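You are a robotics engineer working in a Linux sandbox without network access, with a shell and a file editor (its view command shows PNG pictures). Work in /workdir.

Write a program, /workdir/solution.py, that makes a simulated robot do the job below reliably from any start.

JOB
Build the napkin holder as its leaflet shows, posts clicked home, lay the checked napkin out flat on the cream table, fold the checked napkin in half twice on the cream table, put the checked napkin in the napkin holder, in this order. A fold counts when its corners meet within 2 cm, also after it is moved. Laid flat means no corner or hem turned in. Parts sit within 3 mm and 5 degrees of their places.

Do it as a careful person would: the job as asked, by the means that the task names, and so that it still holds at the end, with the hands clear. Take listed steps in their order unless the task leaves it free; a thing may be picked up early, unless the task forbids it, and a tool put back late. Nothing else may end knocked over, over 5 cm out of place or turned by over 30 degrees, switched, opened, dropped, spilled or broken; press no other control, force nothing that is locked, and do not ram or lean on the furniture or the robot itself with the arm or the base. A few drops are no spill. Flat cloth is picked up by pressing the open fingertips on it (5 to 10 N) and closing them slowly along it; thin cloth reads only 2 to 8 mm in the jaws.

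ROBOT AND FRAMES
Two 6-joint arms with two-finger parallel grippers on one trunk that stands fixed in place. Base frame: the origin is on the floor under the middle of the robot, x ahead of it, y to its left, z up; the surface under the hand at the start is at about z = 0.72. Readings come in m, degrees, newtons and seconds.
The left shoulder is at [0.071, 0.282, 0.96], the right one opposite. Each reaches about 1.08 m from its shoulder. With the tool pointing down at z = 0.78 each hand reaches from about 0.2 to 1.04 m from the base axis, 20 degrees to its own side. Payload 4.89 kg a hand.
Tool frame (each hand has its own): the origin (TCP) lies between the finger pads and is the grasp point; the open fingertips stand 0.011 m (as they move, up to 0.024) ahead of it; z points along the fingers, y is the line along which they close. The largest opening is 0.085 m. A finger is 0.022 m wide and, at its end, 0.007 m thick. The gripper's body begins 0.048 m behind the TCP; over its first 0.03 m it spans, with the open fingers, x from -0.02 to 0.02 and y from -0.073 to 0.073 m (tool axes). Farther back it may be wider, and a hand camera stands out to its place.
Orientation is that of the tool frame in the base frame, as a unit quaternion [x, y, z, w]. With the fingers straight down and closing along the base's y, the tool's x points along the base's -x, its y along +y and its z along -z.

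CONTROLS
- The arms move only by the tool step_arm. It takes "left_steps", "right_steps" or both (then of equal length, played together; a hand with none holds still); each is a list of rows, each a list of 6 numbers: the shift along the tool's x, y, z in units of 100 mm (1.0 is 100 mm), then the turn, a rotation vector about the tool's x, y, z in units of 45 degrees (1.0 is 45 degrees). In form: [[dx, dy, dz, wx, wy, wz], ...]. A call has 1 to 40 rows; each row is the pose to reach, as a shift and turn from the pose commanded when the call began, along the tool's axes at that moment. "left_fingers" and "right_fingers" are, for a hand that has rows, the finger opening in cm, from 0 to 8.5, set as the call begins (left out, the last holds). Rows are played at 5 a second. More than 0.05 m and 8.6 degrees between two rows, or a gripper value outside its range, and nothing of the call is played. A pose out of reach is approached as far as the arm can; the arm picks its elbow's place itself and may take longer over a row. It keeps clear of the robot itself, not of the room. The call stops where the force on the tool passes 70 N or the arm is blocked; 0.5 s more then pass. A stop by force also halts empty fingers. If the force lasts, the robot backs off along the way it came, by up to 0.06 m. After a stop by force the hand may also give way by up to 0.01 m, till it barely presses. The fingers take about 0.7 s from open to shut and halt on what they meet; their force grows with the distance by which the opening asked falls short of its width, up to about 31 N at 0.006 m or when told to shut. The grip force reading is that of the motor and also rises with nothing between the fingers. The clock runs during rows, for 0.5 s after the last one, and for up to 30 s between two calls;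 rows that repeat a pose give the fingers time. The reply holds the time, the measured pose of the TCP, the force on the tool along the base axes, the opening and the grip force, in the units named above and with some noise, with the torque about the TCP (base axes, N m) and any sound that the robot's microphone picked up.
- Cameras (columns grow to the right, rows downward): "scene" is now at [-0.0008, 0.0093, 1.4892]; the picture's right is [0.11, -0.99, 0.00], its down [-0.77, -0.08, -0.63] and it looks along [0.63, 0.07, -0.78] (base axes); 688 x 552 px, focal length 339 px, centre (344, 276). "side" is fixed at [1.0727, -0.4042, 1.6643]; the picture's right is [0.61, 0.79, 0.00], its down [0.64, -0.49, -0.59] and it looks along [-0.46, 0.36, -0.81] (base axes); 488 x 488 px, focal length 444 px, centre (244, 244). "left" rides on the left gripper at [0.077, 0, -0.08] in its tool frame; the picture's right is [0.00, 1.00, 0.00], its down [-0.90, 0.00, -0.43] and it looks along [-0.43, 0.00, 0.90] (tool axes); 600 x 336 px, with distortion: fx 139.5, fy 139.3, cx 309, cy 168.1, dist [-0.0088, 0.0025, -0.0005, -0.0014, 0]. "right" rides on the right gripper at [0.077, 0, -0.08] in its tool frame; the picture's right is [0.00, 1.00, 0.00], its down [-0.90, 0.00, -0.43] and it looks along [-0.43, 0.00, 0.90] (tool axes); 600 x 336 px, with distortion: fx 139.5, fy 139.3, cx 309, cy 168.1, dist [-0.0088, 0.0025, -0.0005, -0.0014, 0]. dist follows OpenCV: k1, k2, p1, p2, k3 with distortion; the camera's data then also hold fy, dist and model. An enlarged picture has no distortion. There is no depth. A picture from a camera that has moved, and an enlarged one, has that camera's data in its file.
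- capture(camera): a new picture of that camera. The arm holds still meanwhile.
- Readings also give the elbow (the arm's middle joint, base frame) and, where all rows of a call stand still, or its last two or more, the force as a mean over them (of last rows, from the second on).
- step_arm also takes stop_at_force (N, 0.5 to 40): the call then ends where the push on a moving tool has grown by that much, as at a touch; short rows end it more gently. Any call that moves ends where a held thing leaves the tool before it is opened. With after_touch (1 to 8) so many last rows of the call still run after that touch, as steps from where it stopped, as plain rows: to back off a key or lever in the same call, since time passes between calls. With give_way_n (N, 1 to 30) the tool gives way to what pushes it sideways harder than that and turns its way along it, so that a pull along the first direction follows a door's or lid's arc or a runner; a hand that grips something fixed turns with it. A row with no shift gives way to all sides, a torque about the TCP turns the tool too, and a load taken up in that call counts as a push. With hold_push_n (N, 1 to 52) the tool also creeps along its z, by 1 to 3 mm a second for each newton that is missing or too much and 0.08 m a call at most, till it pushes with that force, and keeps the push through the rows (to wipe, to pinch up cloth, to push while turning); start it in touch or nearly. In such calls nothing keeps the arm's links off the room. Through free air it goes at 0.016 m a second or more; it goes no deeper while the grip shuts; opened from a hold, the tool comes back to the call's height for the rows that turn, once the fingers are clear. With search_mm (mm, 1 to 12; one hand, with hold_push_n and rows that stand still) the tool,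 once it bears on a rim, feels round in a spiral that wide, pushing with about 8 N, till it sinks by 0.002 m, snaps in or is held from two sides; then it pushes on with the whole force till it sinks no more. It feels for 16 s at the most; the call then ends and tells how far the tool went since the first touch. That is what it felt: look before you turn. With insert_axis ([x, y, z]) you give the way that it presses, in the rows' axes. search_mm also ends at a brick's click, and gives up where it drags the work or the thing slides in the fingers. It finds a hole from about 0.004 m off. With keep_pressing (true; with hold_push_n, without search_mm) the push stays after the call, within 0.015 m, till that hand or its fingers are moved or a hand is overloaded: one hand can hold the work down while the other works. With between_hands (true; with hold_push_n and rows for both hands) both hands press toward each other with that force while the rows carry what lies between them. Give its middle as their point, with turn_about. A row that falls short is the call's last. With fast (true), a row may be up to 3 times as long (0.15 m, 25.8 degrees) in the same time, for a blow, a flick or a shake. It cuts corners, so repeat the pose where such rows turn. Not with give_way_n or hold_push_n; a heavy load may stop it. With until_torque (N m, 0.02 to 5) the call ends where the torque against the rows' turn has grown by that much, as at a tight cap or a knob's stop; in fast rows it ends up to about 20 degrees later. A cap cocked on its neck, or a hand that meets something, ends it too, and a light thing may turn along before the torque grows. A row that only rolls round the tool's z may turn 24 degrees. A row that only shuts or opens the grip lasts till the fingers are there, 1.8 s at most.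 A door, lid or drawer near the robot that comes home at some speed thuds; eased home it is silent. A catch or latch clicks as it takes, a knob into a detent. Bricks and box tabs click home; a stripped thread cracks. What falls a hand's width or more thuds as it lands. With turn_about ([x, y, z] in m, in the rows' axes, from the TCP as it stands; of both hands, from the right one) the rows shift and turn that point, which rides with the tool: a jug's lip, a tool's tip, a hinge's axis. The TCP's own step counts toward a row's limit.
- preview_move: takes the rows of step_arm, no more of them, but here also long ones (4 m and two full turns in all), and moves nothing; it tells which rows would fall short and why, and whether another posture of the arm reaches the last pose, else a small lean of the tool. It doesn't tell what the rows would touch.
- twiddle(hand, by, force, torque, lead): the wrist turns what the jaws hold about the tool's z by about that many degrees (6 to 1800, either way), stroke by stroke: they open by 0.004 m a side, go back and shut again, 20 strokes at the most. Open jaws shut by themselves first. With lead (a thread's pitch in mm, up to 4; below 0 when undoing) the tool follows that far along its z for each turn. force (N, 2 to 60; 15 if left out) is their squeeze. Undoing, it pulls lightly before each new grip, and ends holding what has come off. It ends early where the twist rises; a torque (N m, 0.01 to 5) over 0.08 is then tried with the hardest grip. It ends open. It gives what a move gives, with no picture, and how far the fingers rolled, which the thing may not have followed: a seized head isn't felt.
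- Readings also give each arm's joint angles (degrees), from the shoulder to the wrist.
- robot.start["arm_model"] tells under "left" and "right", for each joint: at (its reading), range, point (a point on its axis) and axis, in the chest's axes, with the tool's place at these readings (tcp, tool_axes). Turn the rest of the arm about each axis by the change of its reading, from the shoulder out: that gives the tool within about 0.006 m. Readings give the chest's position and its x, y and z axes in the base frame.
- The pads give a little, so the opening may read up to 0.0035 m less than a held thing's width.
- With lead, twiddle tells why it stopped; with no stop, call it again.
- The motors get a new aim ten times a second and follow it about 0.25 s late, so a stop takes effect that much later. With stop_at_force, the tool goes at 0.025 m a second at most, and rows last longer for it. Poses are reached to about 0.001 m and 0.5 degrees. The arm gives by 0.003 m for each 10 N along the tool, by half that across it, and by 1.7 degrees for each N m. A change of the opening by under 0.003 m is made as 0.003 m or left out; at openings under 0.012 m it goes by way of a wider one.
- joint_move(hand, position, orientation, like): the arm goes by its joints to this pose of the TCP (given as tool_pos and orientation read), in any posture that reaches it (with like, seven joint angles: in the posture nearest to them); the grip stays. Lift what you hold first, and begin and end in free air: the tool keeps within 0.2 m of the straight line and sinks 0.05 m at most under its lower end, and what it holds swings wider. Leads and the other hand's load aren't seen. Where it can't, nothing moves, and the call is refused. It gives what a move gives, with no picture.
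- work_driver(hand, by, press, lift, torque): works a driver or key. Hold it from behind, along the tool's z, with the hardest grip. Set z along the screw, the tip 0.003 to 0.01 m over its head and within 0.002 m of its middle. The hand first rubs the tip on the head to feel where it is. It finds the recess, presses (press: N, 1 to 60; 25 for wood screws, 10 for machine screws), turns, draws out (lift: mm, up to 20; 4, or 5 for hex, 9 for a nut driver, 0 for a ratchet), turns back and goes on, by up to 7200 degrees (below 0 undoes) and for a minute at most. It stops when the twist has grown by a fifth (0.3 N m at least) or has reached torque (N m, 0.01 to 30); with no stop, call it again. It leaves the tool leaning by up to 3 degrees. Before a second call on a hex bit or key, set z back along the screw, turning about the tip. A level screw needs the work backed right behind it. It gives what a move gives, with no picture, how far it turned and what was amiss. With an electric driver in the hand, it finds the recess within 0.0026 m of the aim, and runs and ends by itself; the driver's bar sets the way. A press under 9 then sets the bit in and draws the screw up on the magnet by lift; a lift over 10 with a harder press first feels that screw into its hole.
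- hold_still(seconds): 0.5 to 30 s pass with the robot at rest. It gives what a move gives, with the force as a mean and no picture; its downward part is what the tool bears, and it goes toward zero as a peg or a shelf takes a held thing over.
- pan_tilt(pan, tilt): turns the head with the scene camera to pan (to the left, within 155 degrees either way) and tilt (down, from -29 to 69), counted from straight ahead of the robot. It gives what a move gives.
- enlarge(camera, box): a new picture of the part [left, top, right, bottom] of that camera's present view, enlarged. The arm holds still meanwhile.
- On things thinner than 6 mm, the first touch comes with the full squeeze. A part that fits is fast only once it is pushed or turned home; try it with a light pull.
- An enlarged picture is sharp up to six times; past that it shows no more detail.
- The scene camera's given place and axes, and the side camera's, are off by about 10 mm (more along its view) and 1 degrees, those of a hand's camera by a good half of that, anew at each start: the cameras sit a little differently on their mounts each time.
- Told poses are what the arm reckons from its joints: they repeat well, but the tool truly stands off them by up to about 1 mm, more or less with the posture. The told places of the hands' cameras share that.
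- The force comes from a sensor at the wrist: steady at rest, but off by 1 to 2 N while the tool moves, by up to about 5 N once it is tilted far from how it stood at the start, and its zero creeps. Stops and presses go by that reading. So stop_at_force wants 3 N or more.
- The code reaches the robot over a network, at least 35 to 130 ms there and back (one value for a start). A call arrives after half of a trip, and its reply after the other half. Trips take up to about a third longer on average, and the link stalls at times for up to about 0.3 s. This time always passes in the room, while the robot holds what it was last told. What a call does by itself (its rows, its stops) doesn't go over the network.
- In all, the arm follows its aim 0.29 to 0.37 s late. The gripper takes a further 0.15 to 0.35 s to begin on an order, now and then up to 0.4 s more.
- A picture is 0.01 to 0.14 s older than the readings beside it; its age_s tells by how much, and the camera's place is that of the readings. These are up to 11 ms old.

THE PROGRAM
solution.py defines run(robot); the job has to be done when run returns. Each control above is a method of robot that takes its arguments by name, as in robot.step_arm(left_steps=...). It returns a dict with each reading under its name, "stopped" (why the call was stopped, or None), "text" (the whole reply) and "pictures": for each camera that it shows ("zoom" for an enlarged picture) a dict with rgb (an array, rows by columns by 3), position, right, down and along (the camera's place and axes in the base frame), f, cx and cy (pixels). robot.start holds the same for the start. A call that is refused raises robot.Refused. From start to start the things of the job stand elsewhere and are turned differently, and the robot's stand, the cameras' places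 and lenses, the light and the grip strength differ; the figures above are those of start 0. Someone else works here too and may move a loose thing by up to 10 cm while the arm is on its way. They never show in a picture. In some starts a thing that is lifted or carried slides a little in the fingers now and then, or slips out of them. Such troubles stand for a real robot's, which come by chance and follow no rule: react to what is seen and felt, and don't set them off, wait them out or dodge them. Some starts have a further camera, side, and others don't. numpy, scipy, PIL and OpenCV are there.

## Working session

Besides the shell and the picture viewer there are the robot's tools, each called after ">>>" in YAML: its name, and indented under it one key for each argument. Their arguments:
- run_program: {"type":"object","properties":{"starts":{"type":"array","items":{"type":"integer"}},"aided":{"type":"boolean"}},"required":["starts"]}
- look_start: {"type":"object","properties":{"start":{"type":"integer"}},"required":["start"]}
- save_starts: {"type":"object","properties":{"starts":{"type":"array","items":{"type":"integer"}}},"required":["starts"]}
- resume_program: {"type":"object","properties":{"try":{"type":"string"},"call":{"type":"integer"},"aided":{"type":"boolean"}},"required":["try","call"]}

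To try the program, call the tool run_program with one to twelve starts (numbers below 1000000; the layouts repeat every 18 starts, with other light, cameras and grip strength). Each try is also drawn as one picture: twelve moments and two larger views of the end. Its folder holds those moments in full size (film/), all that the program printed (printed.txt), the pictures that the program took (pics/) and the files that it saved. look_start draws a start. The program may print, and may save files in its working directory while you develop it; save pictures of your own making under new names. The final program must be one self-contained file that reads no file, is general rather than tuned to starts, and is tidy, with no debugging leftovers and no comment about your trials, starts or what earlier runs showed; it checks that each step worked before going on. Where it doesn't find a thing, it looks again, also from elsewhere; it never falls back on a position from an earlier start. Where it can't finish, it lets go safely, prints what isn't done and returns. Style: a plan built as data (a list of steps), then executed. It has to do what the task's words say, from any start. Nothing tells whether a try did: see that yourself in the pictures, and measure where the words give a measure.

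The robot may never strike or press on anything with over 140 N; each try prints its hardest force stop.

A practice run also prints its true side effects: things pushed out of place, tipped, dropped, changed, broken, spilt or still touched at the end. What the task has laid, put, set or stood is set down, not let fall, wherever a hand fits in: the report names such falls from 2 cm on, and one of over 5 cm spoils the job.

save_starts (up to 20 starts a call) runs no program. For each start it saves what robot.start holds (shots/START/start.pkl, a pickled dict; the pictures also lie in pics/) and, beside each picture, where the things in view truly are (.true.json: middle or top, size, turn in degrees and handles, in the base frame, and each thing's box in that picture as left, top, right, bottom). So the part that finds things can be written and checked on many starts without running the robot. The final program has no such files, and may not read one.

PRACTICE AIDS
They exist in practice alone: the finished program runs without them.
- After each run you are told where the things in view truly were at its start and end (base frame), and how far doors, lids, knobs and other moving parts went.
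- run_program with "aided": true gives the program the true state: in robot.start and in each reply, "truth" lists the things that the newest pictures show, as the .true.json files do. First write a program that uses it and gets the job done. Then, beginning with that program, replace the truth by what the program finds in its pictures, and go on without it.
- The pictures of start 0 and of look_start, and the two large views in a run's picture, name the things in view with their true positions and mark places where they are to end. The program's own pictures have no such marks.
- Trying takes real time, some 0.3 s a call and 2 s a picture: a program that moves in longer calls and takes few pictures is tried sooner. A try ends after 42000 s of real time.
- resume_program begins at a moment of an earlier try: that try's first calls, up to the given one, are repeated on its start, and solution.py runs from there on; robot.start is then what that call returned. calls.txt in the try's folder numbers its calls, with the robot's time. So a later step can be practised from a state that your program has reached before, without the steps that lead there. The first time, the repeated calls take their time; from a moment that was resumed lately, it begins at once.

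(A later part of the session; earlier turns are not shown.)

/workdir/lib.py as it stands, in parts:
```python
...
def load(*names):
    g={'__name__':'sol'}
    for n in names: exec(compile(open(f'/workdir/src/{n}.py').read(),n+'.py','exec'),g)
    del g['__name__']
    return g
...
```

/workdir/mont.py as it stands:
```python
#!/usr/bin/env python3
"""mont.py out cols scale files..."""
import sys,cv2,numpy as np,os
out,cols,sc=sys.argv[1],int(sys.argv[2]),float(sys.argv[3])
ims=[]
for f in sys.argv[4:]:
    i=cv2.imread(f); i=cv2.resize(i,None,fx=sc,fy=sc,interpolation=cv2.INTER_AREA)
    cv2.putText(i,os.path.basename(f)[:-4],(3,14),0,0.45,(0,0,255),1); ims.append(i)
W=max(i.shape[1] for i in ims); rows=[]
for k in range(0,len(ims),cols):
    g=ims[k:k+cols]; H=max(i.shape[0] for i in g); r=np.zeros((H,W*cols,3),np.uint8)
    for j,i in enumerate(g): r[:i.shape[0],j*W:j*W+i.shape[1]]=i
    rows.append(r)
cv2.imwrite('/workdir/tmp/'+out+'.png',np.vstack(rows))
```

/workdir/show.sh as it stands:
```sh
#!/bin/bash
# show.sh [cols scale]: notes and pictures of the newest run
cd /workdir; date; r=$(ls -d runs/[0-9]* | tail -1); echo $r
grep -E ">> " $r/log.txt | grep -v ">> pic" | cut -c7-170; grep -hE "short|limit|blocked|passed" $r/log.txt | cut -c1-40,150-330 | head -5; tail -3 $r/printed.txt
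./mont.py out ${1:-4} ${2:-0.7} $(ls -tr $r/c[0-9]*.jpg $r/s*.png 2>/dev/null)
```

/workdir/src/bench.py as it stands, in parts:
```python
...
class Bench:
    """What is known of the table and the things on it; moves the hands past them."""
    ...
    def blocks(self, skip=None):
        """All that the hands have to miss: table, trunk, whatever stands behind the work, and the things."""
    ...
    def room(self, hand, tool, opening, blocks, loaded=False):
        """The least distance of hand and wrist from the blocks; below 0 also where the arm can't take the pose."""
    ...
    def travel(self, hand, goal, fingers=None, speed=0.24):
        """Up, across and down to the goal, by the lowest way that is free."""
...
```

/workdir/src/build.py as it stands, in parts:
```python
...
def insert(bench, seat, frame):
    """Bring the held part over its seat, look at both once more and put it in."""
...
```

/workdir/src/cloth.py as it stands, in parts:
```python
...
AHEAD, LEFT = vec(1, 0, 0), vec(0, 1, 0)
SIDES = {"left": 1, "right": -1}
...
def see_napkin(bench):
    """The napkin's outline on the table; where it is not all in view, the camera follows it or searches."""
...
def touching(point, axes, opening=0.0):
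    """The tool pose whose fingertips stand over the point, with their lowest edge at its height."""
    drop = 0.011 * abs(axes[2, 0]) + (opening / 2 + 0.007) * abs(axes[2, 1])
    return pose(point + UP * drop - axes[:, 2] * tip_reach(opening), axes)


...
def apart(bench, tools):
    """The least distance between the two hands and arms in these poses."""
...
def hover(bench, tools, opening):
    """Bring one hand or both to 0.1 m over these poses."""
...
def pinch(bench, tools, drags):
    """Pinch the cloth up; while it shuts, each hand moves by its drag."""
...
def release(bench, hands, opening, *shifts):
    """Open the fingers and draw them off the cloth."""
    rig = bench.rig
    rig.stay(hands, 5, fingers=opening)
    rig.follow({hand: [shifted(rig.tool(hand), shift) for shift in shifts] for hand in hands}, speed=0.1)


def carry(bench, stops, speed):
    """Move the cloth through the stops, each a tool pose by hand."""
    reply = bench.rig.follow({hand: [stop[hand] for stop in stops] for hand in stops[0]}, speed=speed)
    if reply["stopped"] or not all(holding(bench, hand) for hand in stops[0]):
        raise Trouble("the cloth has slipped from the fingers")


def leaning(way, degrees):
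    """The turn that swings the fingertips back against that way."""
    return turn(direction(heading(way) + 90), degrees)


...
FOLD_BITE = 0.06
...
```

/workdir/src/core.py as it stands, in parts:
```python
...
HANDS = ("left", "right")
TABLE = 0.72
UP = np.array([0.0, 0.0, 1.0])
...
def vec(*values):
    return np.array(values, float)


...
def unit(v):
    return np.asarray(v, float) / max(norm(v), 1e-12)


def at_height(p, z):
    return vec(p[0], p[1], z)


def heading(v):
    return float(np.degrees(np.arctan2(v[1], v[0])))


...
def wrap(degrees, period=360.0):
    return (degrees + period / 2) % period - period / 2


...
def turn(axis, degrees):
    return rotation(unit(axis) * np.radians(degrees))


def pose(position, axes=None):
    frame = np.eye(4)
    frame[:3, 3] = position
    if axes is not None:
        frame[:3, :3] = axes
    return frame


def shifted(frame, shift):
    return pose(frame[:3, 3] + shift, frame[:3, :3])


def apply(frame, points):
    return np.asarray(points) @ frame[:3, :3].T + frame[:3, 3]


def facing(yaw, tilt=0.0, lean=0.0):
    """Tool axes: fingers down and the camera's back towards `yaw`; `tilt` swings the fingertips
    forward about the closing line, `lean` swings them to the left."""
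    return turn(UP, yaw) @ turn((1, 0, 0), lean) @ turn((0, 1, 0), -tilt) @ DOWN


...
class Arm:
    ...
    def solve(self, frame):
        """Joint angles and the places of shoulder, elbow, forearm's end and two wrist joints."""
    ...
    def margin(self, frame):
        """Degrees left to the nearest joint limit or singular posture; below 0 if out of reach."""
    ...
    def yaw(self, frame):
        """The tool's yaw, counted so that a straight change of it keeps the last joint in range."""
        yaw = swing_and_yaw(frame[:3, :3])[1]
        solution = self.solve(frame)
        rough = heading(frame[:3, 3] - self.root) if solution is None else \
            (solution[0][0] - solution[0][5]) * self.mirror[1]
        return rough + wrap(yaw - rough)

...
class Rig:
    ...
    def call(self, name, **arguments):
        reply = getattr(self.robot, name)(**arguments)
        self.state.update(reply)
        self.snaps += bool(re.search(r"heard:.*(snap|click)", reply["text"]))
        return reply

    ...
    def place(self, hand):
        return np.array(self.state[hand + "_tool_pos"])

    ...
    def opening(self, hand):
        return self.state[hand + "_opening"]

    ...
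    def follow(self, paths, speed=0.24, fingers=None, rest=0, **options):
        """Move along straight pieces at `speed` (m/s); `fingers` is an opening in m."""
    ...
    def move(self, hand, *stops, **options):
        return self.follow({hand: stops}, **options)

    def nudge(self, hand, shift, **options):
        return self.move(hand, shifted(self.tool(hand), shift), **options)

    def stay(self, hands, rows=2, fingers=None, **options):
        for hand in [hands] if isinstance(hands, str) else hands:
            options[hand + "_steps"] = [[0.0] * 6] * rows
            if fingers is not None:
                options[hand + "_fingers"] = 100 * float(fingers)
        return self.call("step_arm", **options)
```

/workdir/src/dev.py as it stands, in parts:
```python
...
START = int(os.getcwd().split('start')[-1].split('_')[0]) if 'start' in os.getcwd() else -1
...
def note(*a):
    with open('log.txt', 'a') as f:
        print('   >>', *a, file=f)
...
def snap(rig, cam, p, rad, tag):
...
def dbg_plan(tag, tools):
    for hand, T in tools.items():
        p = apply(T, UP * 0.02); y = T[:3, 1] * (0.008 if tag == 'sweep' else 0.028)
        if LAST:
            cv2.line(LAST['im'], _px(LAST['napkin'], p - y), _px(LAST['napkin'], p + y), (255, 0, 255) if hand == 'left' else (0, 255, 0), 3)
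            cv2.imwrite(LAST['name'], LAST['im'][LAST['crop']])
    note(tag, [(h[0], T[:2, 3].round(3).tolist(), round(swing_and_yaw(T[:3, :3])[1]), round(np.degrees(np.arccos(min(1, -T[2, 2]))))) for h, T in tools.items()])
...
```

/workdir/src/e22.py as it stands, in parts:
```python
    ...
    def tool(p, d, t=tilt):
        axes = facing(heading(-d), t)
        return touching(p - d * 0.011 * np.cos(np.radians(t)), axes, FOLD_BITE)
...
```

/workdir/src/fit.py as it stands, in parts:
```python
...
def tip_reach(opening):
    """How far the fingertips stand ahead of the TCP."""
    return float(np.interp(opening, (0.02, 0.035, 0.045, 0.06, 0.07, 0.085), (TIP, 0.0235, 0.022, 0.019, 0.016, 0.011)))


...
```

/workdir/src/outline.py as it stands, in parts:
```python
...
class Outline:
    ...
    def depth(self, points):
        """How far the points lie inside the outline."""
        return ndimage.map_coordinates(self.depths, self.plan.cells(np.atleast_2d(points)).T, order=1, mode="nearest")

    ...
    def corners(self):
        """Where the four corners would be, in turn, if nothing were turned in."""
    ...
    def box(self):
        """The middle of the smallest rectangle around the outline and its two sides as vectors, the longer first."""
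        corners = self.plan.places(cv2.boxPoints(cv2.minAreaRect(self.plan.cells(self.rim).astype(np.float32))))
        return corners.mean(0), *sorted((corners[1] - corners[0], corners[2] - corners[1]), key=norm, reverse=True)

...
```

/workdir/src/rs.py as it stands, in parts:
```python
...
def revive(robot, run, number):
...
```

```bash
cd /workdir && cat src/outline.py src/eye.py src/main.py
```

```text
# ---------------------------------------------------------------- the napkin's outline

SIDE, CHECK = 0.331, 0.083
Mark = collections.namedtuple("Mark", "place out corner")


class Outline:
    """The napkin as it lies, seen from above: `mask` and `stripes` are maps on the plan."""

    def __init__(self, plan, mask, stripes):
        contours, _ = cv2.findContours(mask.astype(np.uint8), cv2.RETR_EXTERNAL, cv2.CHAIN_APPROX_NONE)
        rim = ndimage.gaussian_filter1d(plan.places(max(contours, key=len)[:, 0, ::-1]), 1.0, axis=0, mode="wrap")
        along = np.cumsum(np.linalg.norm(rim - np.roll(rim, 1, 0), axis=1))
        self.rim = np.column_stack([np.interp(np.arange(along[0], along[-1], 0.002), along, v) for v in rim.T])
        self.plan, self.mask, self.stripes = plan, mask, stripes & mask
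        self.middle = plan.places(np.argwhere(mask).mean(0))
        self.share = mask.sum() * plan.cell ** 2 / SIDE ** 2
        self.depths = (ndimage.distance_transform_edt(mask) - ndimage.distance_transform_edt(~mask)) * plan.cell

    def depth(self, points):
        """How far the points lie inside the outline."""
        return ndimage.map_coordinates(self.depths, self.plan.cells(np.atleast_2d(points)).T, order=1, mode="nearest")

    def tips(self):
        """The outline's sharp points, as (place, way out, sharpness from 0 to 1)."""
        before, after = (np.roll(self.rim, shift, 0) - self.rim for shift in (18, -18))
        angles = np.abs(wrap(np.degrees(np.arctan2(before[:, 1], before[:, 0]) - np.arctan2(after[:, 1], after[:, 0]))))
        sharp = (angles == ndimage.minimum_filter1d(angles, 21, mode="wrap")) & (angles < 150)
        sharp &= self.depth(self.rim + (before + after) / 2) > 0
        return [(self.rim[k], -unit(unit(before[k]) + unit(after[k])), float(ramp(angles[k], 150, 100)))
                for k in np.flatnonzero(sharp)]

    def crossings(self):
        """Where two stripes cross, each with the four ways in which the stripes lead off, in turn."""
        stripes, angles = cv2.GaussianBlur(self.stripes.astype(np.float32), (0, 0), 0.8), np.arange(0, 180, 6)
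        runs = []
        for angle in angles:
            kernel = np.zeros((27, 27), np.float32)
            np.add.at(kernel, tuple(np.rint(13 + np.outer(direction(angle)[:2], np.linspace(-13, 13, 53))).astype(int)), 1 / 53)
            runs.append(cv2.filter2D(stripes, -1, kernel))
        pairs = list(itertools.product(range(15), range(11, 20)))
        both = functools.reduce(np.maximum, (np.minimum(runs[k], runs[(k + j) % 30]) for k, j in pairs))
        found = []
        for cell in np.argwhere((both > 0.6) & (both == ndimage.maximum_filter(both, 15))):
            here = ndimage.gaussian_filter1d([run[tuple(cell)] for run in runs], 1, mode="wrap")
            k, j = max(pairs, key=lambda pair: here[pair[0]] * here[sum(pair) % 30])
            found.append((self.plan.places(cell), [direction(6 * k + 6 * j * (n % 2) + 180 * (n // 2)) for n in range(4)]))
        return found

    def hem_point(self, crossing, way):
        """The end of the stripe that leads off that way, if it meets the rim one check farther on, as at a hem."""
        steps = np.arange(0, CHECK + 0.014, 0.002)
        rays = [crossing + np.outer(steps, turn(UP, skew) @ way) for skew in range(-12, 13, 3)]
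        shown = [self.stripes[tuple(np.rint(self.plan.cells(ray[5:33])).astype(int).T)].mean() for ray in rays]
        ray = rays[int(np.argmax(ndimage.gaussian_filter1d(shown, 1)))]
        outside = np.flatnonzero(self.depth(ray) < 0)
        return ray[outside[0]] if max(shown) > 0.7 and len(outside) and steps[outside[0]] > CHECK - 0.012 else None

    def marks(self):
        """The true corners and the points of true hems that lie on the rim."""
        found = []
        for crossing, ways in self.crossings():
            ends = [self.hem_point(crossing, way) for way in ways]
            for end, following in zip(ends, ends[1:] + ends[:1]):
                if end is not None:
                    found.append(Mark(end, unit(end - crossing), False))
                    if following is not None:
                        found.append(Mark(end + following - crossing, unit(end + following - 2 * crossing), True))
        return found

    def band(self, angle):
        """The middle of the napkin along that heading if its hems ran across it, and how well the stripes agree."""
        normal = direction(angle)
        rim = (self.rim - self.middle) @ normal
        stripes = (self.plan.places(np.argwhere(self.stripes)) - self.middle) @ normal
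        spare = (SIDE - np.ptp(rim)) / 2
        middles = (rim.max() + rim.min()) / 2 + np.linspace(-1, 1, 41) * max(spare, 0)

        def near(values, line):
            return np.exp(-((values - middles[:, None] - line) / 0.005) ** 2).sum(1)

        scores = sum(near(stripes, k * CHECK) for k in (-1, 0, 1)) + sum(near(rim, k * SIDE / 2) for k in (-1, 1))
        return scores.max() * ramp(spare, -0.02, -0.003), angle, middles[scores.argmax()]

    def corners(self):
        """Where the four corners would be, in turn, if nothing were turned in."""
        first = max(self.band(angle) for angle in np.arange(0, 180, 1.5))
        first = max(self.band(first[1] + angle) for angle in np.arange(-1, 1.1, 0.5))
        second = max(self.band(first[1] + 90 + angle) for angle in np.arange(-8, 8.1, 0.5))
        normals = np.array([direction(first[1]), direction(second[1]), UP])
        return np.array([self.middle + np.linalg.solve(normals, (first[2] + a * SIDE / 2, second[2] + b * SIDE / 2, 0))
                         for a, b in ((1, 1), (-1, 1), (-1, -1), (1, -1))])

    def gaps(self):
        """Points along the hems' proper places, corners first, as (distance from the cloth, point, way out)."""
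        centre, found = self.corners.mean(0), []
        for share, (corner, following) in itertools.product(np.arange(8) / 8, zip(self.corners, np.roll(self.corners, -1, 0))):
            point = corner + share * (following - corner)
            out = unit((corner + following) / 2 - centre) if share else unit(corner - centre)
            nearest = self.rim[np.linalg.norm(self.rim - point, axis=1).argmin()]
            found.append((-self.depth(point)[0], point, unit(out * 0.008 + point - nearest)))
        return found

    @property
    def roughly_square(self):
        return self.share > 0.72 and inside(self.corners, self.rim).min() > -0.022

    @property
    def flat(self):
        return self.share > 0.95 and max(gap for gap, _, _ in self.gaps()) < 0.012

    def box(self):
        """The middle of the smallest rectangle around the outline and its two sides as vectors, the longer first."""
        corners = self.plan.places(cv2.boxPoints(cv2.minAreaRect(self.plan.cells(self.rim).astype(np.float32))))
        return corners.mean(0), *sorted((corners[1] - corners[0], corners[2] - corners[1]), key=norm, reverse=True)

    def measures(self, length, width):
        """Is it a rectangle of about that size?"""
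        _, long, short = self.box()
        return (-0.022 < norm(long) - length < 0.02 and -0.022 < norm(short) - width < 0.02
                and self.share * SIDE ** 2 > 0.85 * norm(long) * norm(short))


def blueness(view, points):
    """How much bluer than the table the points look; NaN where they are out of the picture or behind the fingers."""
    red, _, blue = untinted(view)
    rays = (points - view.place) @ view.fingers[0][1][:3, :3]
    return np.where(-rays[..., 0] < 0.65 * rays[..., 2], view.sample(view.project(points), blue - red), np.nan)


def trace(view, middle, allowed, height=TABLE):
    """The napkin's outline, or None, and whether all of it shows. `allowed` tells at which points it may lie."""
    plan = Plan(middle, 0.45, 0.002, height + 0.003)
    places = plan.grid()
    blue = blueness(view, places)
    shown = np.isfinite(blue)
    blue = np.where(shown & allowed(places), blue, 0)
    core = ndimage.binary_opening(blue > 0.42, iterations=2)
    labels, count = ndimage.label(ndimage.binary_dilation(core, iterations=5))
    if not count:
        return None, False
    near = labels == 1 + ndimage.sum(core, labels, range(1, count + 1)).argmax()
    mask = ndimage.binary_fill_holes(ndimage.binary_closing(near & (blue > 0.15), iterations=2))
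    mask = ndimage.binary_opening(mask)
    if mask.sum() * plan.cell ** 2 < 0.004:
        return None, False
    red = plan.draw(view, view.logs[..., 0])
    stripes = cv2.morphologyEx(np.nan_to_num(red), cv2.MORPH_TOPHAT, np.ones((7, 7))) > 0.25
    return Outline(plan, mask, stripes), bool(ndimage.binary_erosion(shown, iterations=3)[mask].all())


# ---------------------------------------------------------------- pictures

class View:
    """An undistorted picture; `frame` holds the camera's place and its right, down and along axes."""

    def __init__(self, picture, trim=np.eye(4), white=None):
        self.rgb, self.white = picture["rgb"], white
        self.told = camera_frame(picture)
        self.frame = self.told @ trim
        self.f, self.centre = picture["f"], vec(picture["cx"], picture["cy"]) - 0.5
        self.logs = np.log(cv2.GaussianBlur(self.rgb.astype(np.float32), (0, 0), 0.7) + 12)
        self.fingers = []

    @property
    def place(self):
        return self.frame[:3, 3]

    def project(self, points):
        local = (np.asarray(points) - self.place) @ self.frame[:3, :3]
        return self.centre + self.f * local[..., :2] / np.maximum(local[..., 2:], 1e-4)

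    def scale(self, points):
        """Pixels to the metre at these points."""
        return self.f / np.maximum((points - self.place) @ self.frame[:3, 2], 0.02)

    def sample(self, pixels, image=None):
        """Colours at the pixels; NaN outside the picture."""
        image = self.rgb.astype(np.float32) if image is None else image
        grid = pixels.astype(np.float32).reshape(len(pixels), -1, 2)
        colours = cv2.remap(image, grid, None, cv2.INTER_LINEAR, borderValue=(np.nan,) * 3)
        return colours.reshape(pixels.shape[:-1] + image.shape[2:])


def camera_frame(picture):
    axes = np.column_stack([picture["right"], picture["down"], picture["along"]])
    return pose(picture["position"], Rotation.from_matrix(axes).as_matrix())


class Eye:
    """The camera on one hand; `trim` corrects its told place and `white` is the table's tint in it."""

    def __init__(self, rig, hand):
        self.rig, self.hand = rig, hand
        self.lens = View(rig.robot.start["pictures"][hand])
        self.mount = np.linalg.inv(rig.tool(hand)) @ self.lens.told
        self.trim, self.white = np.eye(4), None

    def look(self, points=None):
        """An enlarged picture that takes in the points as far as it can, or else the whole view."""
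        tool, size = self.rig.tool(self.hand), vec(*self.lens.rgb.shape[1::-1])
        low, high = vec(0, 0), size
        if points is not None:
            self.lens.frame = tool @ self.mount @ self.trim
            pixels = self.lens.project(points).clip(0, size)
            low, high = pixels.min(0), pixels.max(0)
        half = np.maximum((high - low) / 2, 24)
        middle = ((low + high) / 2).clip(half, size - half)
        box = np.r_[np.floor(middle - half), np.ceil(middle + half)].astype(int).tolist()
        picture = self.rig.call("enlarge", camera=self.hand, box=box)["pictures"]["zoom"]
        # The camera's place is reckoned from the tool's reading, so that the two can't disagree.
        place = self.rig.place(self.hand) + camera_frame(picture)[:3, :3] @ self.mount[:3, :3].T @ self.mount[:3, 3]
        view = View({**picture, "position": place}, self.trim, self.white)
        view.fingers = [(fingers_shape(round(self.rig.opening(self.hand), 3)), tool)]
        if self.white is None:
            view.white = self.white = table_white(view)
        return view

    def aim(self, target, distance, axes, slope=0.2):
        """The tool pose with these axes whose camera sees the target, at that slope towards the fingers."""
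        return pose(target - axes @ (unit((-slope, 0, 1)) * distance + self.mount[:3, 3]), axes)


# ---------------------------------------------------------------- the plan

Step = collections.namedtuple("Step", "name action arguments recovery attempts")


def recover_part(bench):
    sort_out_parts(bench)


def recover_napkin(bench):
    """Put the cloth down; tells the step to go back to if its folds are lost."""
    put_cloth_down(bench)
    return LAY_FLAT if bench.folds < 0 else None


def clear_hands(bench):
    for hand in HANDS:
        bench.park(hand)


LAY_FLAT = Step("lay the napkin out flat", lay_flat, (), recover_napkin, 2)
PLAN = [
    Step("find the base and its parts", get_bearings, (), None, 3),
    Step("click the far left post home", fit_part, (("post", 0),), recover_part, 5),
    Step("click the far right post home", fit_part, (("post", 3),), recover_part, 5),
    Step("click the near left post home", fit_part, (("post", 1),), recover_part, 5),
    Step("click the near right post home", fit_part, (("post", 2),), recover_part, 5),
    Step("slide the left slat in", fit_part, (LEFT_SLAT,), recover_part, 5),
    Step("slide the right slat in", fit_part, (RIGHT_SLAT,), recover_part, 5),
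    Step("slide the near slat in", fit_part, (NEAR_SLAT,), recover_part, 5),
    Step("slide the far slat in", fit_part, (FAR_SLAT,), recover_part, 5),
    Step("make room for the napkin", make_room, (), None, 3),
    LAY_FLAT,
    Step("fold the napkin in half", fold_once, (), recover_napkin, 5),
    Step("fold the napkin in half again", fold_again, (), recover_napkin, 5),
    Step("put the napkin in the holder", put_away, (), recover_napkin, 4),
    Step("take the hands away", clear_hands, (), None, 2),
]


def run(robot):
    bench, failures, index, recovery = Bench(robot), collections.Counter(), 0, None
    while index < len(PLAN):
        step = PLAN[index]
        try:
            earlier, recovery = recovery and recovery(bench), None
            if earlier:
                index = PLAN.index(earlier)
                continue
            note('STEP', step.name, round(time.time() - T0))
            step.action(bench, *step.arguments)
            index += 1
        except (Trouble, robot.Refused) as trouble:
            print(f"{step.name}: {trouble}")
            note('TROUBLE', trouble)
            failures[index] += 1
            recovery = step.recovery
            if failures[index] >= step.attempts:
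                print("Not done:", "; ".join(step.name for step in PLAN[index:]))
                return
    print("Done.", round(time.time() - T0))
```

```bash
cd /workdir && python3 -c "
import pickle
s=pickle.load(open('shots/10/start.pkl','rb')); print(s['arm_model']['left']['range']); print(list(s['pictures']))
print([k for k in range(18) if 'side' in pickle.load(open(f'shots/{k}/start.pkl','rb'))['pictures']])"; ls runs/042_start28/pics | head -5; grep -n "def tip_reach" -A4 src/*.py | head -8; cat mock.py | head -80; cat mk.py
```

```text
[[-170.0, 170.0], [-95.0, 112.0], [0.0, 0.0], [2.0, 164.0], [-66.0, 273.0], [-170.0, 170.0], [-175.0, 175.0]]
['scene', 'right', 'left', 'side']
[0, 1, 2, 3, 4, 5, 6, 7, 8, 9, 10, 11, 12, 13, 14, 15, 16, 17]
573_zoom.json
573_zoom.png
574_left.json
574_left.png
575_right.json
src/cl0.py:49:def tip_reach(o):
src/cl0.py-50-    return float(np.interp(o, [0, .02, .035, .045, .06, .07, .08, .085], [.024, .0242, .0235, .022, .019, .016, .0128, .011]))
src/cl0.py-51-def pinch(rig, frames, opening=0.06, push=6, rows=4):
src/cl0.py-52-    tcp = {h: shifted(F, -F[:3, 2] * tip_reach(opening)) for h, F in frames.items()}
src/cl0.py-53-    rig.follow({h: [shifted(F, UP * 0.09), shifted(F, UP * 0.007)] for h, F in tcp.items()}, fingers=opening)
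--
src/fit.py:142:def tip_reach(opening):
src/fit.py-143-    """How far the fingertips stand ahead of the TCP."""
"""offline kinematic mock of the cloth stage, for all layouts"""
import sys,os,pickle,time,traceback
sys.path.insert(0,'/workdir'); import lib
os.chdir('/workdir/tmp/mock')
g=lib.load('core','eye','fit','find','outline','bench','build','cloth','dev','main'); globals().update(g)
BASES={0:(.67,.046),1:(.79,.045),2:(.84,.045),3:(.69,.045),4:(.59,-.355),5:(.74,-.005),6:(.64,-.105),7:(.44,-.105),8:(.69,-.055),9:(.49,.145),10:(.84,-.305),11:(.84,-.205),13:(.89,.045),14:(.59,-.455),15:(.84,-.055),16:(.54,-.005)}
class Robot:
    class Refused(Exception): pass
    def __init__(s,n):
        s.start=pickle.load(open(f'/workdir/shots/{n}/start.pkl','rb')); s.base=vec(*BASES[n],TABLE); s.holder=s.base.copy()
        s.T={h:pose(s.start[h+'_tool_pos'],Rotation.from_quat(s.start[h+'_orientation']).as_matrix()) for h in HANDS}; s.o={h:.085 for h in HANDS}; s.t=0
        s.mount={h:np.linalg.inv(s.T[h])@camera_frame(s.start['pictures'][h]) for h in HANDS}
        s.cloth=(s.base+(0,.4,0),20,.17,.13,0); s.bad=[]; s.minapart=1
    def reply(s,**k):
        r=dict(t=s.t,text='',stopped=None,**k)
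        for h in HANDS: r.update({h+'_tool_pos':s.T[h][:3,3].copy(),h+'_orientation':Rotation.from_matrix(s.T[h][:3,:3]).as_quat(),h+'_opening':s.o[h],h+'_ft_force':[0,0,0],h+'_gripper_force':0})
        return r
    def step_arm(s,**k):
        T0={h:s.T[h].copy() for h in HANDS}; n=max(len(k.get(h+'_steps',[])) for h in HANDS)
        for i in range(n):
            for h in HANDS:
                if h+'_steps' not in k: continue
                r=np.array(k[h+'_steps'][i]); T=T0[h]@pose(r[:3]/10,rotation(r[3:]*np.pi/4)); d,a=gap_between(s.T[h],T)
                if d>.05 or a>8.6: s.bad.append(('row',h,round(d,3),round(a,1)))
                s.T[h]=T; m=s.bench.rig.arms[h].margin(T)
                if m<2: s.bad.append((s.stage,h,T[:3,3].round(2).tolist(),round(m)))
                else:
                    b=hand_balls(round(s.o[h],3)).copy(); b[:,:3]=apply(T,b[:,:3]); rr=room_around(b,s.bench.blocks()[1:])
                    if rr<0.002: s.bad.append((s.stage,h,'room',T[:3,3].round(2).tolist(),round(rr,3)))
            if all(s.bench.rig.arms[h].solve(s.T[h]) is not None for h in HANDS):
                a=apart(s.bench,s.T)
                if a<0.005: s.bad.append((s.stage,'apart',round(a,3)))
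            if k.get('stop_at_force')==3 and 'left_steps' in k and norm((s.T['left']-s.T['right'])[:3,3])>.235: break
        for h in HANDS:
            if h+'_fingers' in k: s.o[h]=max(k[h+'_fingers']/100,.002)
        s.t+=n/5+.6
        return s.reply()
    def enlarge(s,camera,box):
        C=s.T[camera]@s.mount[camera]; l,t,r,b=box; z=min(600/(r-l),332/(b-t)); f=139.5*z; cx=300-((l+r)/2-309)*z; cy=166-((t+b)/2-168)*z
        u,v=np.meshgrid(np.arange(600)+.5,np.arange(332)+.5); d=np.dstack([(u-cx)/f,(v-cy)/f,np.ones_like(u)])@C[:3,:3].T
        P=C[:3,3]+d*((TABLE-C[2,3])/np.minimum(d[...,2],-1e-3))[...,None]; Q=P-s.base
        im=np.zeros((332,600,3))+(90,60,30); im[(Q[...,0]>-.245)&(Q[...,0]<.435)&(Q[...,1]<.66)]=(220,200,170)
        im[(Q[...,0]>.15)&(Q[...,1]<.05)&(Q[...,1]>-.4)]=(200,200,205); im[(abs(Q[...,1]+.72)<.13)&(abs(Q[...,0])<.1)]=(200,60,50)
        im[np.abs(P-s.bench.holder[:3,3])[...,:2].max(-1)<.127]=(80,75,72)
        c,yaw,a,b,cut=s.cloth; L=(P-c)@turn(UP,yaw); m=(abs(L[...,0])<a/2)&(abs(L[...,1])<b/2)&(L[...,0]+L[...,1]<(a+b)/2-cut)
        im[m]=(70,110,170); im[m&((abs(wrap(L[...,0],.082))<.003)|(abs(wrap(L[...,1],.082))<.003))]=(205,200,215)
        return s.reply(pictures={'zoom':dict(rgb=im.astype(np.uint8),position=C[:3,3],right=C[:3,0],down=C[:3,1],along=C[:3,2],f=f,cx=cx,cy=cy)})
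def test(n):
    r=Robot(n); b=r.bench=Bench(r); B=r.base; open('log.txt','w')
    b.holder=pose(B+UP*.012); b.fitted={s:(POST if s[0]=='post' else SLAT) for s in SEATS}; b.back=B[0]+.147
    b.table=np.array([B+vec(x,y,0) for x,y in((-.245,-.9),(.32,-.9),(.32,.66),(-.245,.66))]); b.napkin=r.cloth[0]
    for e in b.eyes.values(): e.white=np.log(vec(232,212,182))-np.log(vec(232,212,182)).mean()
    g['check_holder']=lambda *a:None
    def pull(bench,seat,shift): bench.holder=shifted(bench.holder,shift)
    g['pull_holder']=pull
    def after(name,f):
        o=ORIG.setdefault(name,g[name])
        def w(*a):
            r.stage=name; x=o(*a); f(*a); r.stage='after '+name; return x
        g[name]=w
    def one(*a): r.cloth=(b.napkin,35,.26,.24,0)
    def two(*a): r.cloth=(b.spot,2,.326,.326,.05)
    def sw(*a): r.cloth=r.cloth[:4]+(0,)
    def fo(bench,nap,tools,mid,way): r.cloth=(mid,0,.164,.326 if len(tools)==2 else .164,0)
    def sc(*a): r.cloth=(at_height(b.holder[:3,3],TABLE),0,.16,.16,0)
    for k,f in dict(spread_with_one_hand=one,spread_with_both_hands=two,sweep=sw,fold=fo,scoop=sc).items(): after(k,f)
    r.stage='start'; t=time.time()
    try:
        for h in HANDS: b.park(h)
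        for step in PLAN[9:]: step.action(b)
        res='ok'
    except Trouble as e: res=f'{step.name}: {e}'
    seen={}
    for x in r.bad: seen.setdefault(x[:3] if x[2]=='room' else x[:2],x)
    print(n,BASES[n],res,'spot',None if b.spot is None else b.spot[:2].round(2),'holder y',round(b.holder[1,3],2),'t',round(r.t),'cpu',round(time.time()-t),len(r.bad),list(seen.values())[:5],flush=True)
ORIG={}
for n in map(int,sys.argv[1:]) if sys.argv[1:] else BASES: test(n)
#!/usr/bin/env python3
import sys
open('/workdir/solution.py','w').write('\n'.join(open('/workdir/src/'+n+'.py').read() for n in sys.argv[1:]))
compile(open('/workdir/solution.py').read(),'solution.py','exec')
```

```bash
cd /workdir && cat > src/face.py <<'EOF'
def shots(bench, tag, hands=HANDS, box=(195, 90, 425, 280)):
    for h in hands:
        pic = bench.rig.call('enlarge', camera=h, box=list(box))['pictures']['zoom']
        cv2.imwrite(f's{bench.rig.n:03d}{h[0]}_{tag}.png', pic['rgb'][:, 60:-60, ::-1])
def tight(bench, hands, **k):
    for _ in range(3):
        if all(bench.rig.state[h + '_gripper_force'] > 12 for h in hands): break
        bench.rig.stay(hands, 2, **k)
    note('tight', [(bench.rig.opening(h), bench.rig.state[h + '_gripper_force']) for h in hands])
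def beak(point, into, lean, opening, side):
    axes = leaning(-into, lean) @ facing(heading(into) + 90 * side)
    low = axes[:, 1] * -np.sign(axes[2, 1])
    return pose(point - low * (opening / 2 + 0.007) - axes[:, 2] * tip_reach(opening), axes)
def feel_table(bench, hand, tool):
    rig = bench.rig
    rig.move(hand, shifted(tool, UP * 0.008), speed=0.1)
    rig.nudge(hand, -UP * 0.015, speed=0.02, stop_at_force=3)
    h = rig.place(hand)[2] - tool[2, 3] + 0.0015
    note('table', round(1000 * h, 1))
    return UP * h
SHALLOW = ((-0.17, 0.18, 0), (-0.16, 0.15, 0), (-0.065, 0.112, 0), (0.02, 0.028, 20), (0.05, 0.008, 35))
def fold1_plan(bench, corners, middle, way, tilts):
    k = int(np.argmax((corners + np.roll(corners, -1, 0))[:, 0]))
    hems = [(corners[(k + i) % 4], corners[(k + i + 1) % 4]) for i in (0, 2)]
    ends = [(a + b) / 2 for a, b in hems]; inward = unit(ends[1] - ends[0]) * 0.03
    points = dict(zip(HANDS, (ends[0] + inward, ends[1] - inward))); yaw = heading(-inward)
    tools = {}
    for h in HANDS:
        axes = facing(yaw, tilts[h]); tools[h] = touching(at_height(points[h] - axes[:, 0] * 0.011 * np.sign(tilts[h]), TABLE), axes, FOLD_BITE)
    centre = pose(at_height(sum(points.values()) / 2, TABLE), turn(UP, yaw))
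    return tools, centre
def fold1(bench, napkin, middle, way=LEFT, tilts=dict(left=28, right=15)):
    rig = bench.rig; hands = list(HANDS)
    tools, centre = fold1_plan(bench, napkin.corners, middle, way, tilts)
    dbg_plan('fold', tools)
    hover(bench, tools, FOLD_BITE)
    pinch(bench, tools, {hand: np.zeros(3) for hand in hands}); tight(bench, hands, hold_push_n=6)
    carry(bench, [{h: shifted(rig.tool(h), UP * 0.18) for h in hands}], 0.12)
    rig.follow({h: [shifted(rig.tool(h), centre[:3, 0] * side * 0.012)] for h, side in SIDES.items()}, speed=0.02, stop_at_force=3)
    held = {h: np.linalg.inv(shifted(centre, UP * 0.18)) @ rig.tool(h) for h in hands}
    carry(bench, [{h: pose(middle + way * s + UP * z, leaning(way, lean)) @ held[h] for h in hands} for s, z, lean in SHALLOW], 0.1)
    release(bench, hands, 0.02, way * 0.035 + UP * 0.02, way * 0.05 + UP * 0.1)
    rig.follow({h: [shifted(rig.tool(h), LEFT * side * 0.12 + UP * 0.05)] for h, side in SIDES.items()})
    bench.napkin = middle
    return see_napkin(bench)
def flip(start, line, u, share, height=0.115, rest=0.004):
    "pose at that share of turning the page; `start` is the shut hand's pose"
    g = apply(start, UP * 0.012); r = (line - g) @ u; phi = np.pi * share
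    z = start[:3, 2]; roll = np.sign(np.cross(z, u) @ -UP) * 180 * share
    axes = turn(z, roll) @ start[:3, :3]
    return pose(g + u * r * (1 - np.cos(phi)) + UP * (height * np.sin(phi) + rest * share) - axes[:, 2] * 0.012, axes)
def fold2(bench, napkin, lean=55, o=0.04):
    rig = bench.rig
    middle, long, short = napkin.box(); middle = at_height(middle, TABLE)
    u, v = unit(long) * np.sign(long[0]), unit(short) * np.sign(short[1])
    def rim(p, d):
        s = np.arange(0, 0.2, 0.001); return p + d * s[np.argmax(napkin.depth(p + np.outer(s, d)) < 0)]
    near = [rim(middle + v * s, -u) for s in (0.05, -0.05)]; far = [rim(middle + v * s, u) for s in (0.05, -0.05)]
    edge = rim(near[0] + u * 0.022, v); side = rim(near[1] + u * 0.022, -v)
    m = lambda d: beak(edge - v * d, -v, 50, o, -1)
    hover(bench, {'left': m(-0.03)}, o)
    dz = feel_table(bench, 'left', m(-0.03))
    rig.move('left', shifted(m(0.014), dz), speed=0.03)
    shots(bench, 'scoop', ['left'])
    rig.stay('left', 5, fingers=0); tight(bench, ['left'])
    left0 = rig.tool('left')
    rig.move('left', shifted(left0, UP * 0.05 - v * 0.012 + u * 0.008), speed=0.06)
    hem = edge - u * 0.022; corner = side - u * 0.022
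    entry = hem + unit(corner - hem) * 0.065; G = corner + (u + v) * 0.018
    t = lambda p: beak(p, u, lean, o, 1)
    bench.travel('right', shifted(t(entry - u * 0.03), UP * 0.1 - v * 0.1), fingers=o)
    rig.move('right', shifted(t(entry - u * 0.03), UP * 0.03))
    dz = feel_table(bench, 'right', t(entry - u * 0.03))
    shots(bench, 'before', ['right'])
    rig.move('right', shifted(t(entry + u * 0.03), dz), speed=0.04)
    shots(bench, 'under', ['right'])
    rig.move('right', shifted(t(G + u * 0.012), dz), speed=0.03)
    shots(bench, 'traced', ['right'])
    rig.move('right', *[shifted(beak(G + turn(UP, a) @ u * 0.012, turn(UP, a) @ u, lean - a / 18, o, 1), dz) for a in range(8, 91, 8)] + [shifted(beak(G + v * 0.012, v, 50, o, 1), dz)], speed=0.1)
    shots(bench, 'turned', ['right'])
    rig.stay('right', 5, fingers=0); tight(bench, ['right'])
    shots(bench, 'shut', ['right'])
    starts = dict(left=left0, right=rig.tool('right')); lines = dict(left=(near[0] + far[0]) / 2, right=(near[1] + far[1]) / 2)
    stops = [{h: flip(starts[h], lines[h], u, s) for h in HANDS} for s in np.arange(3, 25) / 24]
    carry(bench, stops[:10], 0.12); snap(rig, 'scene', middle + UP * 0.06, 0.2, 'up')
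    carry(bench, stops[10:], 0.12)
    shots(bench, 'down')
    rig.follow({h: [shifted(rig.tool(h), -rig.tool(h)[:3, 1] * -np.sign(rig.tool(h)[2, 1]) * 0.004)] for h in HANDS}, fingers=0.022, rest=4)
    rig.follow({h: [shifted(rig.tool(h), v * s * 0.04 + UP * 0.003), shifted(rig.tool(h), v * s * 0.08 + UP * 0.1)] for h, s in SIDES.items()}, speed=0.06)
    bench.napkin = middle + u * 0.083
    return see_napkin(bench)
EOF
cat > src/e23.py <<'EOF'
def run(robot):
    bench = revive(robot, *{28: ('032_start28', 74), 32: ('032_start32', 72)}[START])
    napkin = see_napkin(bench)
    napkin = fold1(bench, napkin, vec(0.775, 0.08, TABLE))
    fold2(bench, napkin)
EOF
cat > tmp/r23.py <<'EOF'
import sys,os,pickle
sys.path.insert(0,'/workdir'); import lib
os.chdir('/workdir/tmp/mock')
globals().update(lib.load('core','eye','fit','find','outline','bench','build','cloth','dev','face'))
class R: start=pickle.load(open('/workdir/shots/10/start.pkl','rb'))
b=Bench(R); A=b.rig.arms
def rep(tag,T):
    ok=all(A[h].solve(T[h]) is not None for h in T)
    print(tag,{h:(round(A[h].margin(t)),round(A[h].yaw(t)),round(b.room(h,t,.04,b.blocks()[1:2]),3)) for h,t in T.items()}, round(apart(b,T),3) if ok and len(T)==2 else None)
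c=np.array([vec(.795+x*.165,-.005+y*.165,TABLE) for x,y in((1,1),(-1,1),(-1,-1),(1,-1))]); mid=vec(.775,.08,TABLE)
T,cen=fold1_plan(b,c,mid,LEFT,dict(left=28,right=15)); rep('pinch',T); rep('up',{h:shifted(t,UP*.18) for h,t in T.items()})
for s,z,l in SHALLOW: rep((s,z),{h:pose(mid+LEFT*s+UP*z,leaning(LEFT,l))@np.linalg.inv(cen)@T[h] for h in HANDS})
u,v=AHEAD,LEFT; mid=mid-v*.005; edge=mid-u*.143+v*.083; L=beak(edge-v*.014,-v,50,.04,-1); hem=edge-u*.022; G=hem-v*.166+(u+v)*.018
L2=shifted(L,UP*.05-v*.012)
for p in (hem-v*.065-u*.03,hem-v*.065+u*.03,G+u*.012): rep('trace',dict(left=L2,right=beak(p,u,55,.04,1)))
for a in (30,60,90): Rr=beak(G+turn(UP,a)@u*.012,turn(UP,a)@u,50,.04,1); rep(a,dict(left=L2,right=Rr))
for s in np.linspace(0,1,7): F=dict(left=flip(L,mid,u,s),right=flip(Rr,mid,u,s)); rep(round(s,2),F); print('    ',F['left'][:3,0].round(2),F['right'][:3,0].round(2))
EOF
python3 tmp/r23.py
```

```text
pinch {'left': (29, 0, 0.472), 'right': (63, 0, 0.329)} -0.003
up {'left': (25, 0, 0.472), 'right': (63, 0, 0.329)} -0.003
(-0.17, 0.18) {'left': (8, 0, 0.418), 'right': (65, 0, 0.32)} 0.002
(-0.16, 0.15) {'left': (15, 0, 0.422), 'right': (65, 0, 0.318)} 0.002
(-0.065, 0.112) {'left': (39, 0, 0.466), 'right': (63, 0, 0.305)} -0.004
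(0.02, 0.028) {'left': (51, 5, 0.538), 'right': (45, 3, 0.2)} -0.005
(0.05, 0.008) {'left': (40, 9, 0.539), 'right': (32, 5, 0.169)} -0.002
trace {'left': (0, 180, -1.0), 'right': (34, 90, 0.136)} 0.029
trace {'left': (0, 180, -1.0), 'right': (37, 90, 0.17)} -0.01
trace {'left': (0, 180, -1.0), 'right': (42, 90, 0.21)} 0.062
30 {'left': (0, 180, -1.0), 'right': (55, 120, 0.244)} 0.061
60 {'left': (0, 180, -1.0), 'right': (38, 150, 0.293)} 0.055
90 {'left': (0, 180, -1.0), 'right': (13, 180, 0.358)} 0.053
0.0 {'left': (2, 180, -1.0), 'right': (13, 180, 0.358)} 0.048
     [ 1.  0. -0.] [ 1. -0.  0.]
0.17 {'left': (18, -150, 0.367), 'right': (21, 150, 0.377)} 0.048
     [ 0.87  0.32 -0.38] [ 0.87 -0.32 -0.38]
0.33 {'left': (20, -120, 0.42), 'right': (21, 120, 0.43)} 0.06
     [ 0.5   0.56 -0.66] [ 0.5  -0.56 -0.66]
0.5 {'left': (20, -90, 0.492), 'right': (21, 90, 0.503)} 0.08
     [-0.    0.64 -0.77] [ 0.   -0.64 -0.77]
0.67 {'left': (20, -60, 0.564), 'right': (21, 60, 0.576)} 0.06
     [-0.5   0.56 -0.66] [-0.5  -0.56 -0.66]
0.83 {'left': (20, -30, 0.617), 'right': (21, 30, 0.621)} 0.048
     [-0.87  0.32 -0.38] [-0.87 -0.32 -0.38]
1.0 {'left': (20, 0, 0.636), 'right': (18, 0, 0.621)} 0.048
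     [-1.  0.  0.] [-1.  0. -0.]
```

```bash
cd /workdir && python3 - <<'EOF'
s=open('src/face.py').read()
s=s.replace("tilts=dict(left=28, right=15)","tilts=dict(left=28, right=26)")
s=s.replace("m = lambda d: beak(edge - v * d, -v, 50, o, -1)","into = turn(UP, 15) @ -v\n    m = lambda d: beak(edge + into * d, into, 50, o, -1)")
s=s.replace("unit(corner - hem) * 0.065","unit(corner - hem) * 0.075")
s=s.replace("""    axes = turn(z, roll) @ start[:3, :3]
""","""    skew = heading(z - 2 * u * (z @ u)) - heading(z)
    axes = turn(UP, wrap(skew) * share) @ turn(z, roll) @ start[:3, :3]
""")
open('src/face.py','w').write(s)
s=open('tmp/r23.py').read()
s=s.replace("right=15","right=26").replace("L=beak(edge-v*.014,-v,50,.04,-1)","L=beak(edge-v*.014,turn(UP,15)@-v,50,.04,-1)").replace("v*.065","v*.075").replace("; print('    ',F['left'][:3,0].round(2),F['right'][:3,0].round(2))","")
open('tmp/r23.py','w').write(s)
EOF
python3 tmp/r23.py && ./mk.py core eye fit find outline bench build cloth dev rs face e23
```

```text
pinch {'left': (29, 0, 0.472), 'right': (58, 0, 0.299)} 0.028
up {'left': (25, 0, 0.472), 'right': (58, 0, 0.3)} 0.028
(-0.17, 0.18) {'left': (8, 0, 0.418), 'right': (58, 0, 0.276)} 0.033
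(-0.16, 0.15) {'left': (15, 0, 0.422), 'right': (58, 0, 0.276)} 0.033
(-0.065, 0.112) {'left': (39, 0, 0.466), 'right': (57, 0, 0.281)} 0.027
(0.02, 0.028) {'left': (51, 5, 0.538), 'right': (39, 5, 0.17)} 0.027
(0.05, 0.008) {'left': (40, 9, 0.539), 'right': (28, 8, 0.13)} 0.029
trace {'left': (14, -165, 0.306), 'right': (35, 90, 0.145)} 0.04
trace {'left': (14, -165, 0.306), 'right': (38, 90, 0.178)} -0.002
trace {'left': (14, -165, 0.306), 'right': (42, 90, 0.21)} 0.063
30 {'left': (14, -165, 0.306), 'right': (55, 120, 0.244)} 0.061
60 {'left': (14, -165, 0.306), 'right': (38, 150, 0.293)} 0.054
90 {'left': (14, -165, 0.306), 'right': (13, 180, 0.358)} 0.052
0.0 {'left': (12, -165, 0.302), 'right': (13, 180, 0.358)} 0.047
0.17 {'left': (20, -140, 0.335), 'right': (21, 150, 0.377)} 0.051
0.33 {'left': (20, -115, 0.404), 'right': (21, 120, 0.43)} 0.063
0.5 {'left': (20, -90, 0.492), 'right': (21, 90, 0.503)} 0.081
0.67 {'left': (21, -65, 0.582), 'right': (21, 60, 0.576)} 0.063
0.83 {'left': (22, -40, 0.653), 'right': (21, 30, 0.621)} 0.051
1.0 {'left': (8, -15, 0.691), 'right': (18, 0, 0.621)} 0.047
```

>>> resume_program:
  try: "032_start28"
  call: 514
  aided: true

```text
start 28: the program crashed; ended at 1202 s after 43 calls; force stops 3, the hardest at 78 N; side effects: nh napkin is still touched; picture: runs/043_start28/film.png
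truly, at the start (base frame, m): oak slat middle [0.68, -0.293, 0.736], turned -88.0 degrees; oak slat middle [0.626, -0.261, 0.736], turned -96.0 degrees; oak slat middle [0.819, -0.468, 0.736], turned -6.0 degrees; oak slat middle [0.829, -0.65, 0.736], turned -43.0 degrees; grooved post middle [0.691, -0.556, 0.735], turned -12.0 degrees; grooved post middle [0.809, -0.534, 0.735], turned -86.0 degrees; grooved post middle [0.64, -0.457, 0.735], turned 176.0 degrees; grooved post middle [0.655, -0.703, 0.735], turned 157.0 degrees; checked napkin middle [0.83, 0.104, 0.741], its own corners [[0.788, 0.104, 0.735], [0.884, 0.021, 0.722], [0.775, 0.104, 0.765], [0.743, 0.212, 0.721]], 16% lying open; cream table top [0.935, -0.62, 0.72], turned -90.0 degrees; napkin holder top [0.84, -0.305, 0.732], turned -90.0 degrees
truly, at the end (base frame, m): oak slat middle [0.839, -0.499, 0.76], turned 1.0 degrees; oak slat middle [0.837, -0.278, 0.76], turned 1.0 degrees; oak slat middle [0.948, -0.386, 0.76], turned -89.0 degrees; oak slat middle [0.729, -0.389, 0.76], turned -89.0 degrees; grooved post middle [0.73, -0.5, 0.756], turned -89.0 degrees; grooved post middle [0.95, -0.497, 0.756], turned -179.0 degrees; grooved post middle [0.948, -0.277, 0.756], turned -179.0 degrees; grooved post middle [0.728, -0.28, 0.756], turned 90.0 degrees; checked napkin middle [0.81, 0.073, 0.749], its own corners [[0.945, -0.008, 0.721], [0.681, 0.017, 0.766], [0.71, 0.017, 0.772], [0.938, -0.007, 0.722]], 30% lying open; cream table top [0.935, -0.62, 0.72], turned -90.0 degrees; napkin holder top [0.839, -0.388, 0.732], turned -89.0 degrees; shutter rail middle [0.875, 0.51, 0.816], turned -90.0 degrees; brass hinge middle [0.722, 0.51, 0.769], turned -90.0 degrees; fittings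 block middle [0.75, 0.55, 0.74], turned -90.0 degrees
Traceback (most recent call last):
  File "solution.py", line 2183, in run
    fold2(bench, napkin)
    ~~~~~^^^^^^^^^^^^^^^
  File "solution.py", line 2171, in fold2
    carry(bench, stops[:10], 0.12); snap(rig, 'scene', middle + UP * 0.06, 0.2, 'up')
    ~~~~~^^^^^^^^^^^^^^^^^^^^^^^^^
  File "solution.py", line 1661, in carry
    raise Trouble("the cloth has slipped from the fingers")
<run_path>.Trouble: the cloth has slipped from the fingers
```

```bash
cd /workdir && ./show.sh 4 0.8
```

```text
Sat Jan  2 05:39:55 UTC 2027
runs/043_start28
cloth 1 #3 a=1.009 box=0.338x0.336 gap=0.006 sq=1 open=0.97 top=0.738  d=[323, 326, 329, 329, 469, 456] z=[9, 18, 1, 1]
fold [('l', [0.937, -0.002], 3, 28), ('r', [0.667, -0.016], 3, 26)]
pinch [0.0024, 0.0019]
tight [(0.0024, 27.9), (0.0019, 27.5)]
cloth 2 #20 a=0.484 box=0.340x0.156 open=0.46 top=0.734  d=[327, 7, 328, 6, 334, 321] z=[1, 1, 1, 3]
table 0.9
tight [(0.0016, 27.8)]
table -5.0
tight [(0.0136, 28.0)]
#33 t=1187.0 real=177 step_arm {'right_sN / stopped in row 7 (right hand): the force on the tool passed its limit at 78 N (the readings are from after the stop); the commanded pose is now the measured one
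#35 t=1189.3 real=186 step_arm {'right_s / stopped in row 9 (right hand): the force on the tool passed its limit at 73 N (the readings are from after the stop); the commanded pose is now the measured one
#37 t=1190.8 real=192 step_arm {'right_s/ stopped in row 4 (right hand): the force on the tool passed its limit at 76 N (the readings are from after the stop); the commanded pose is now the measured one
  File "solution.py", line 1661, in carry
    raise Trouble("the cloth has slipped from the fingers")
<run_path>.Trouble: the cloth has slipped from the fingers
```

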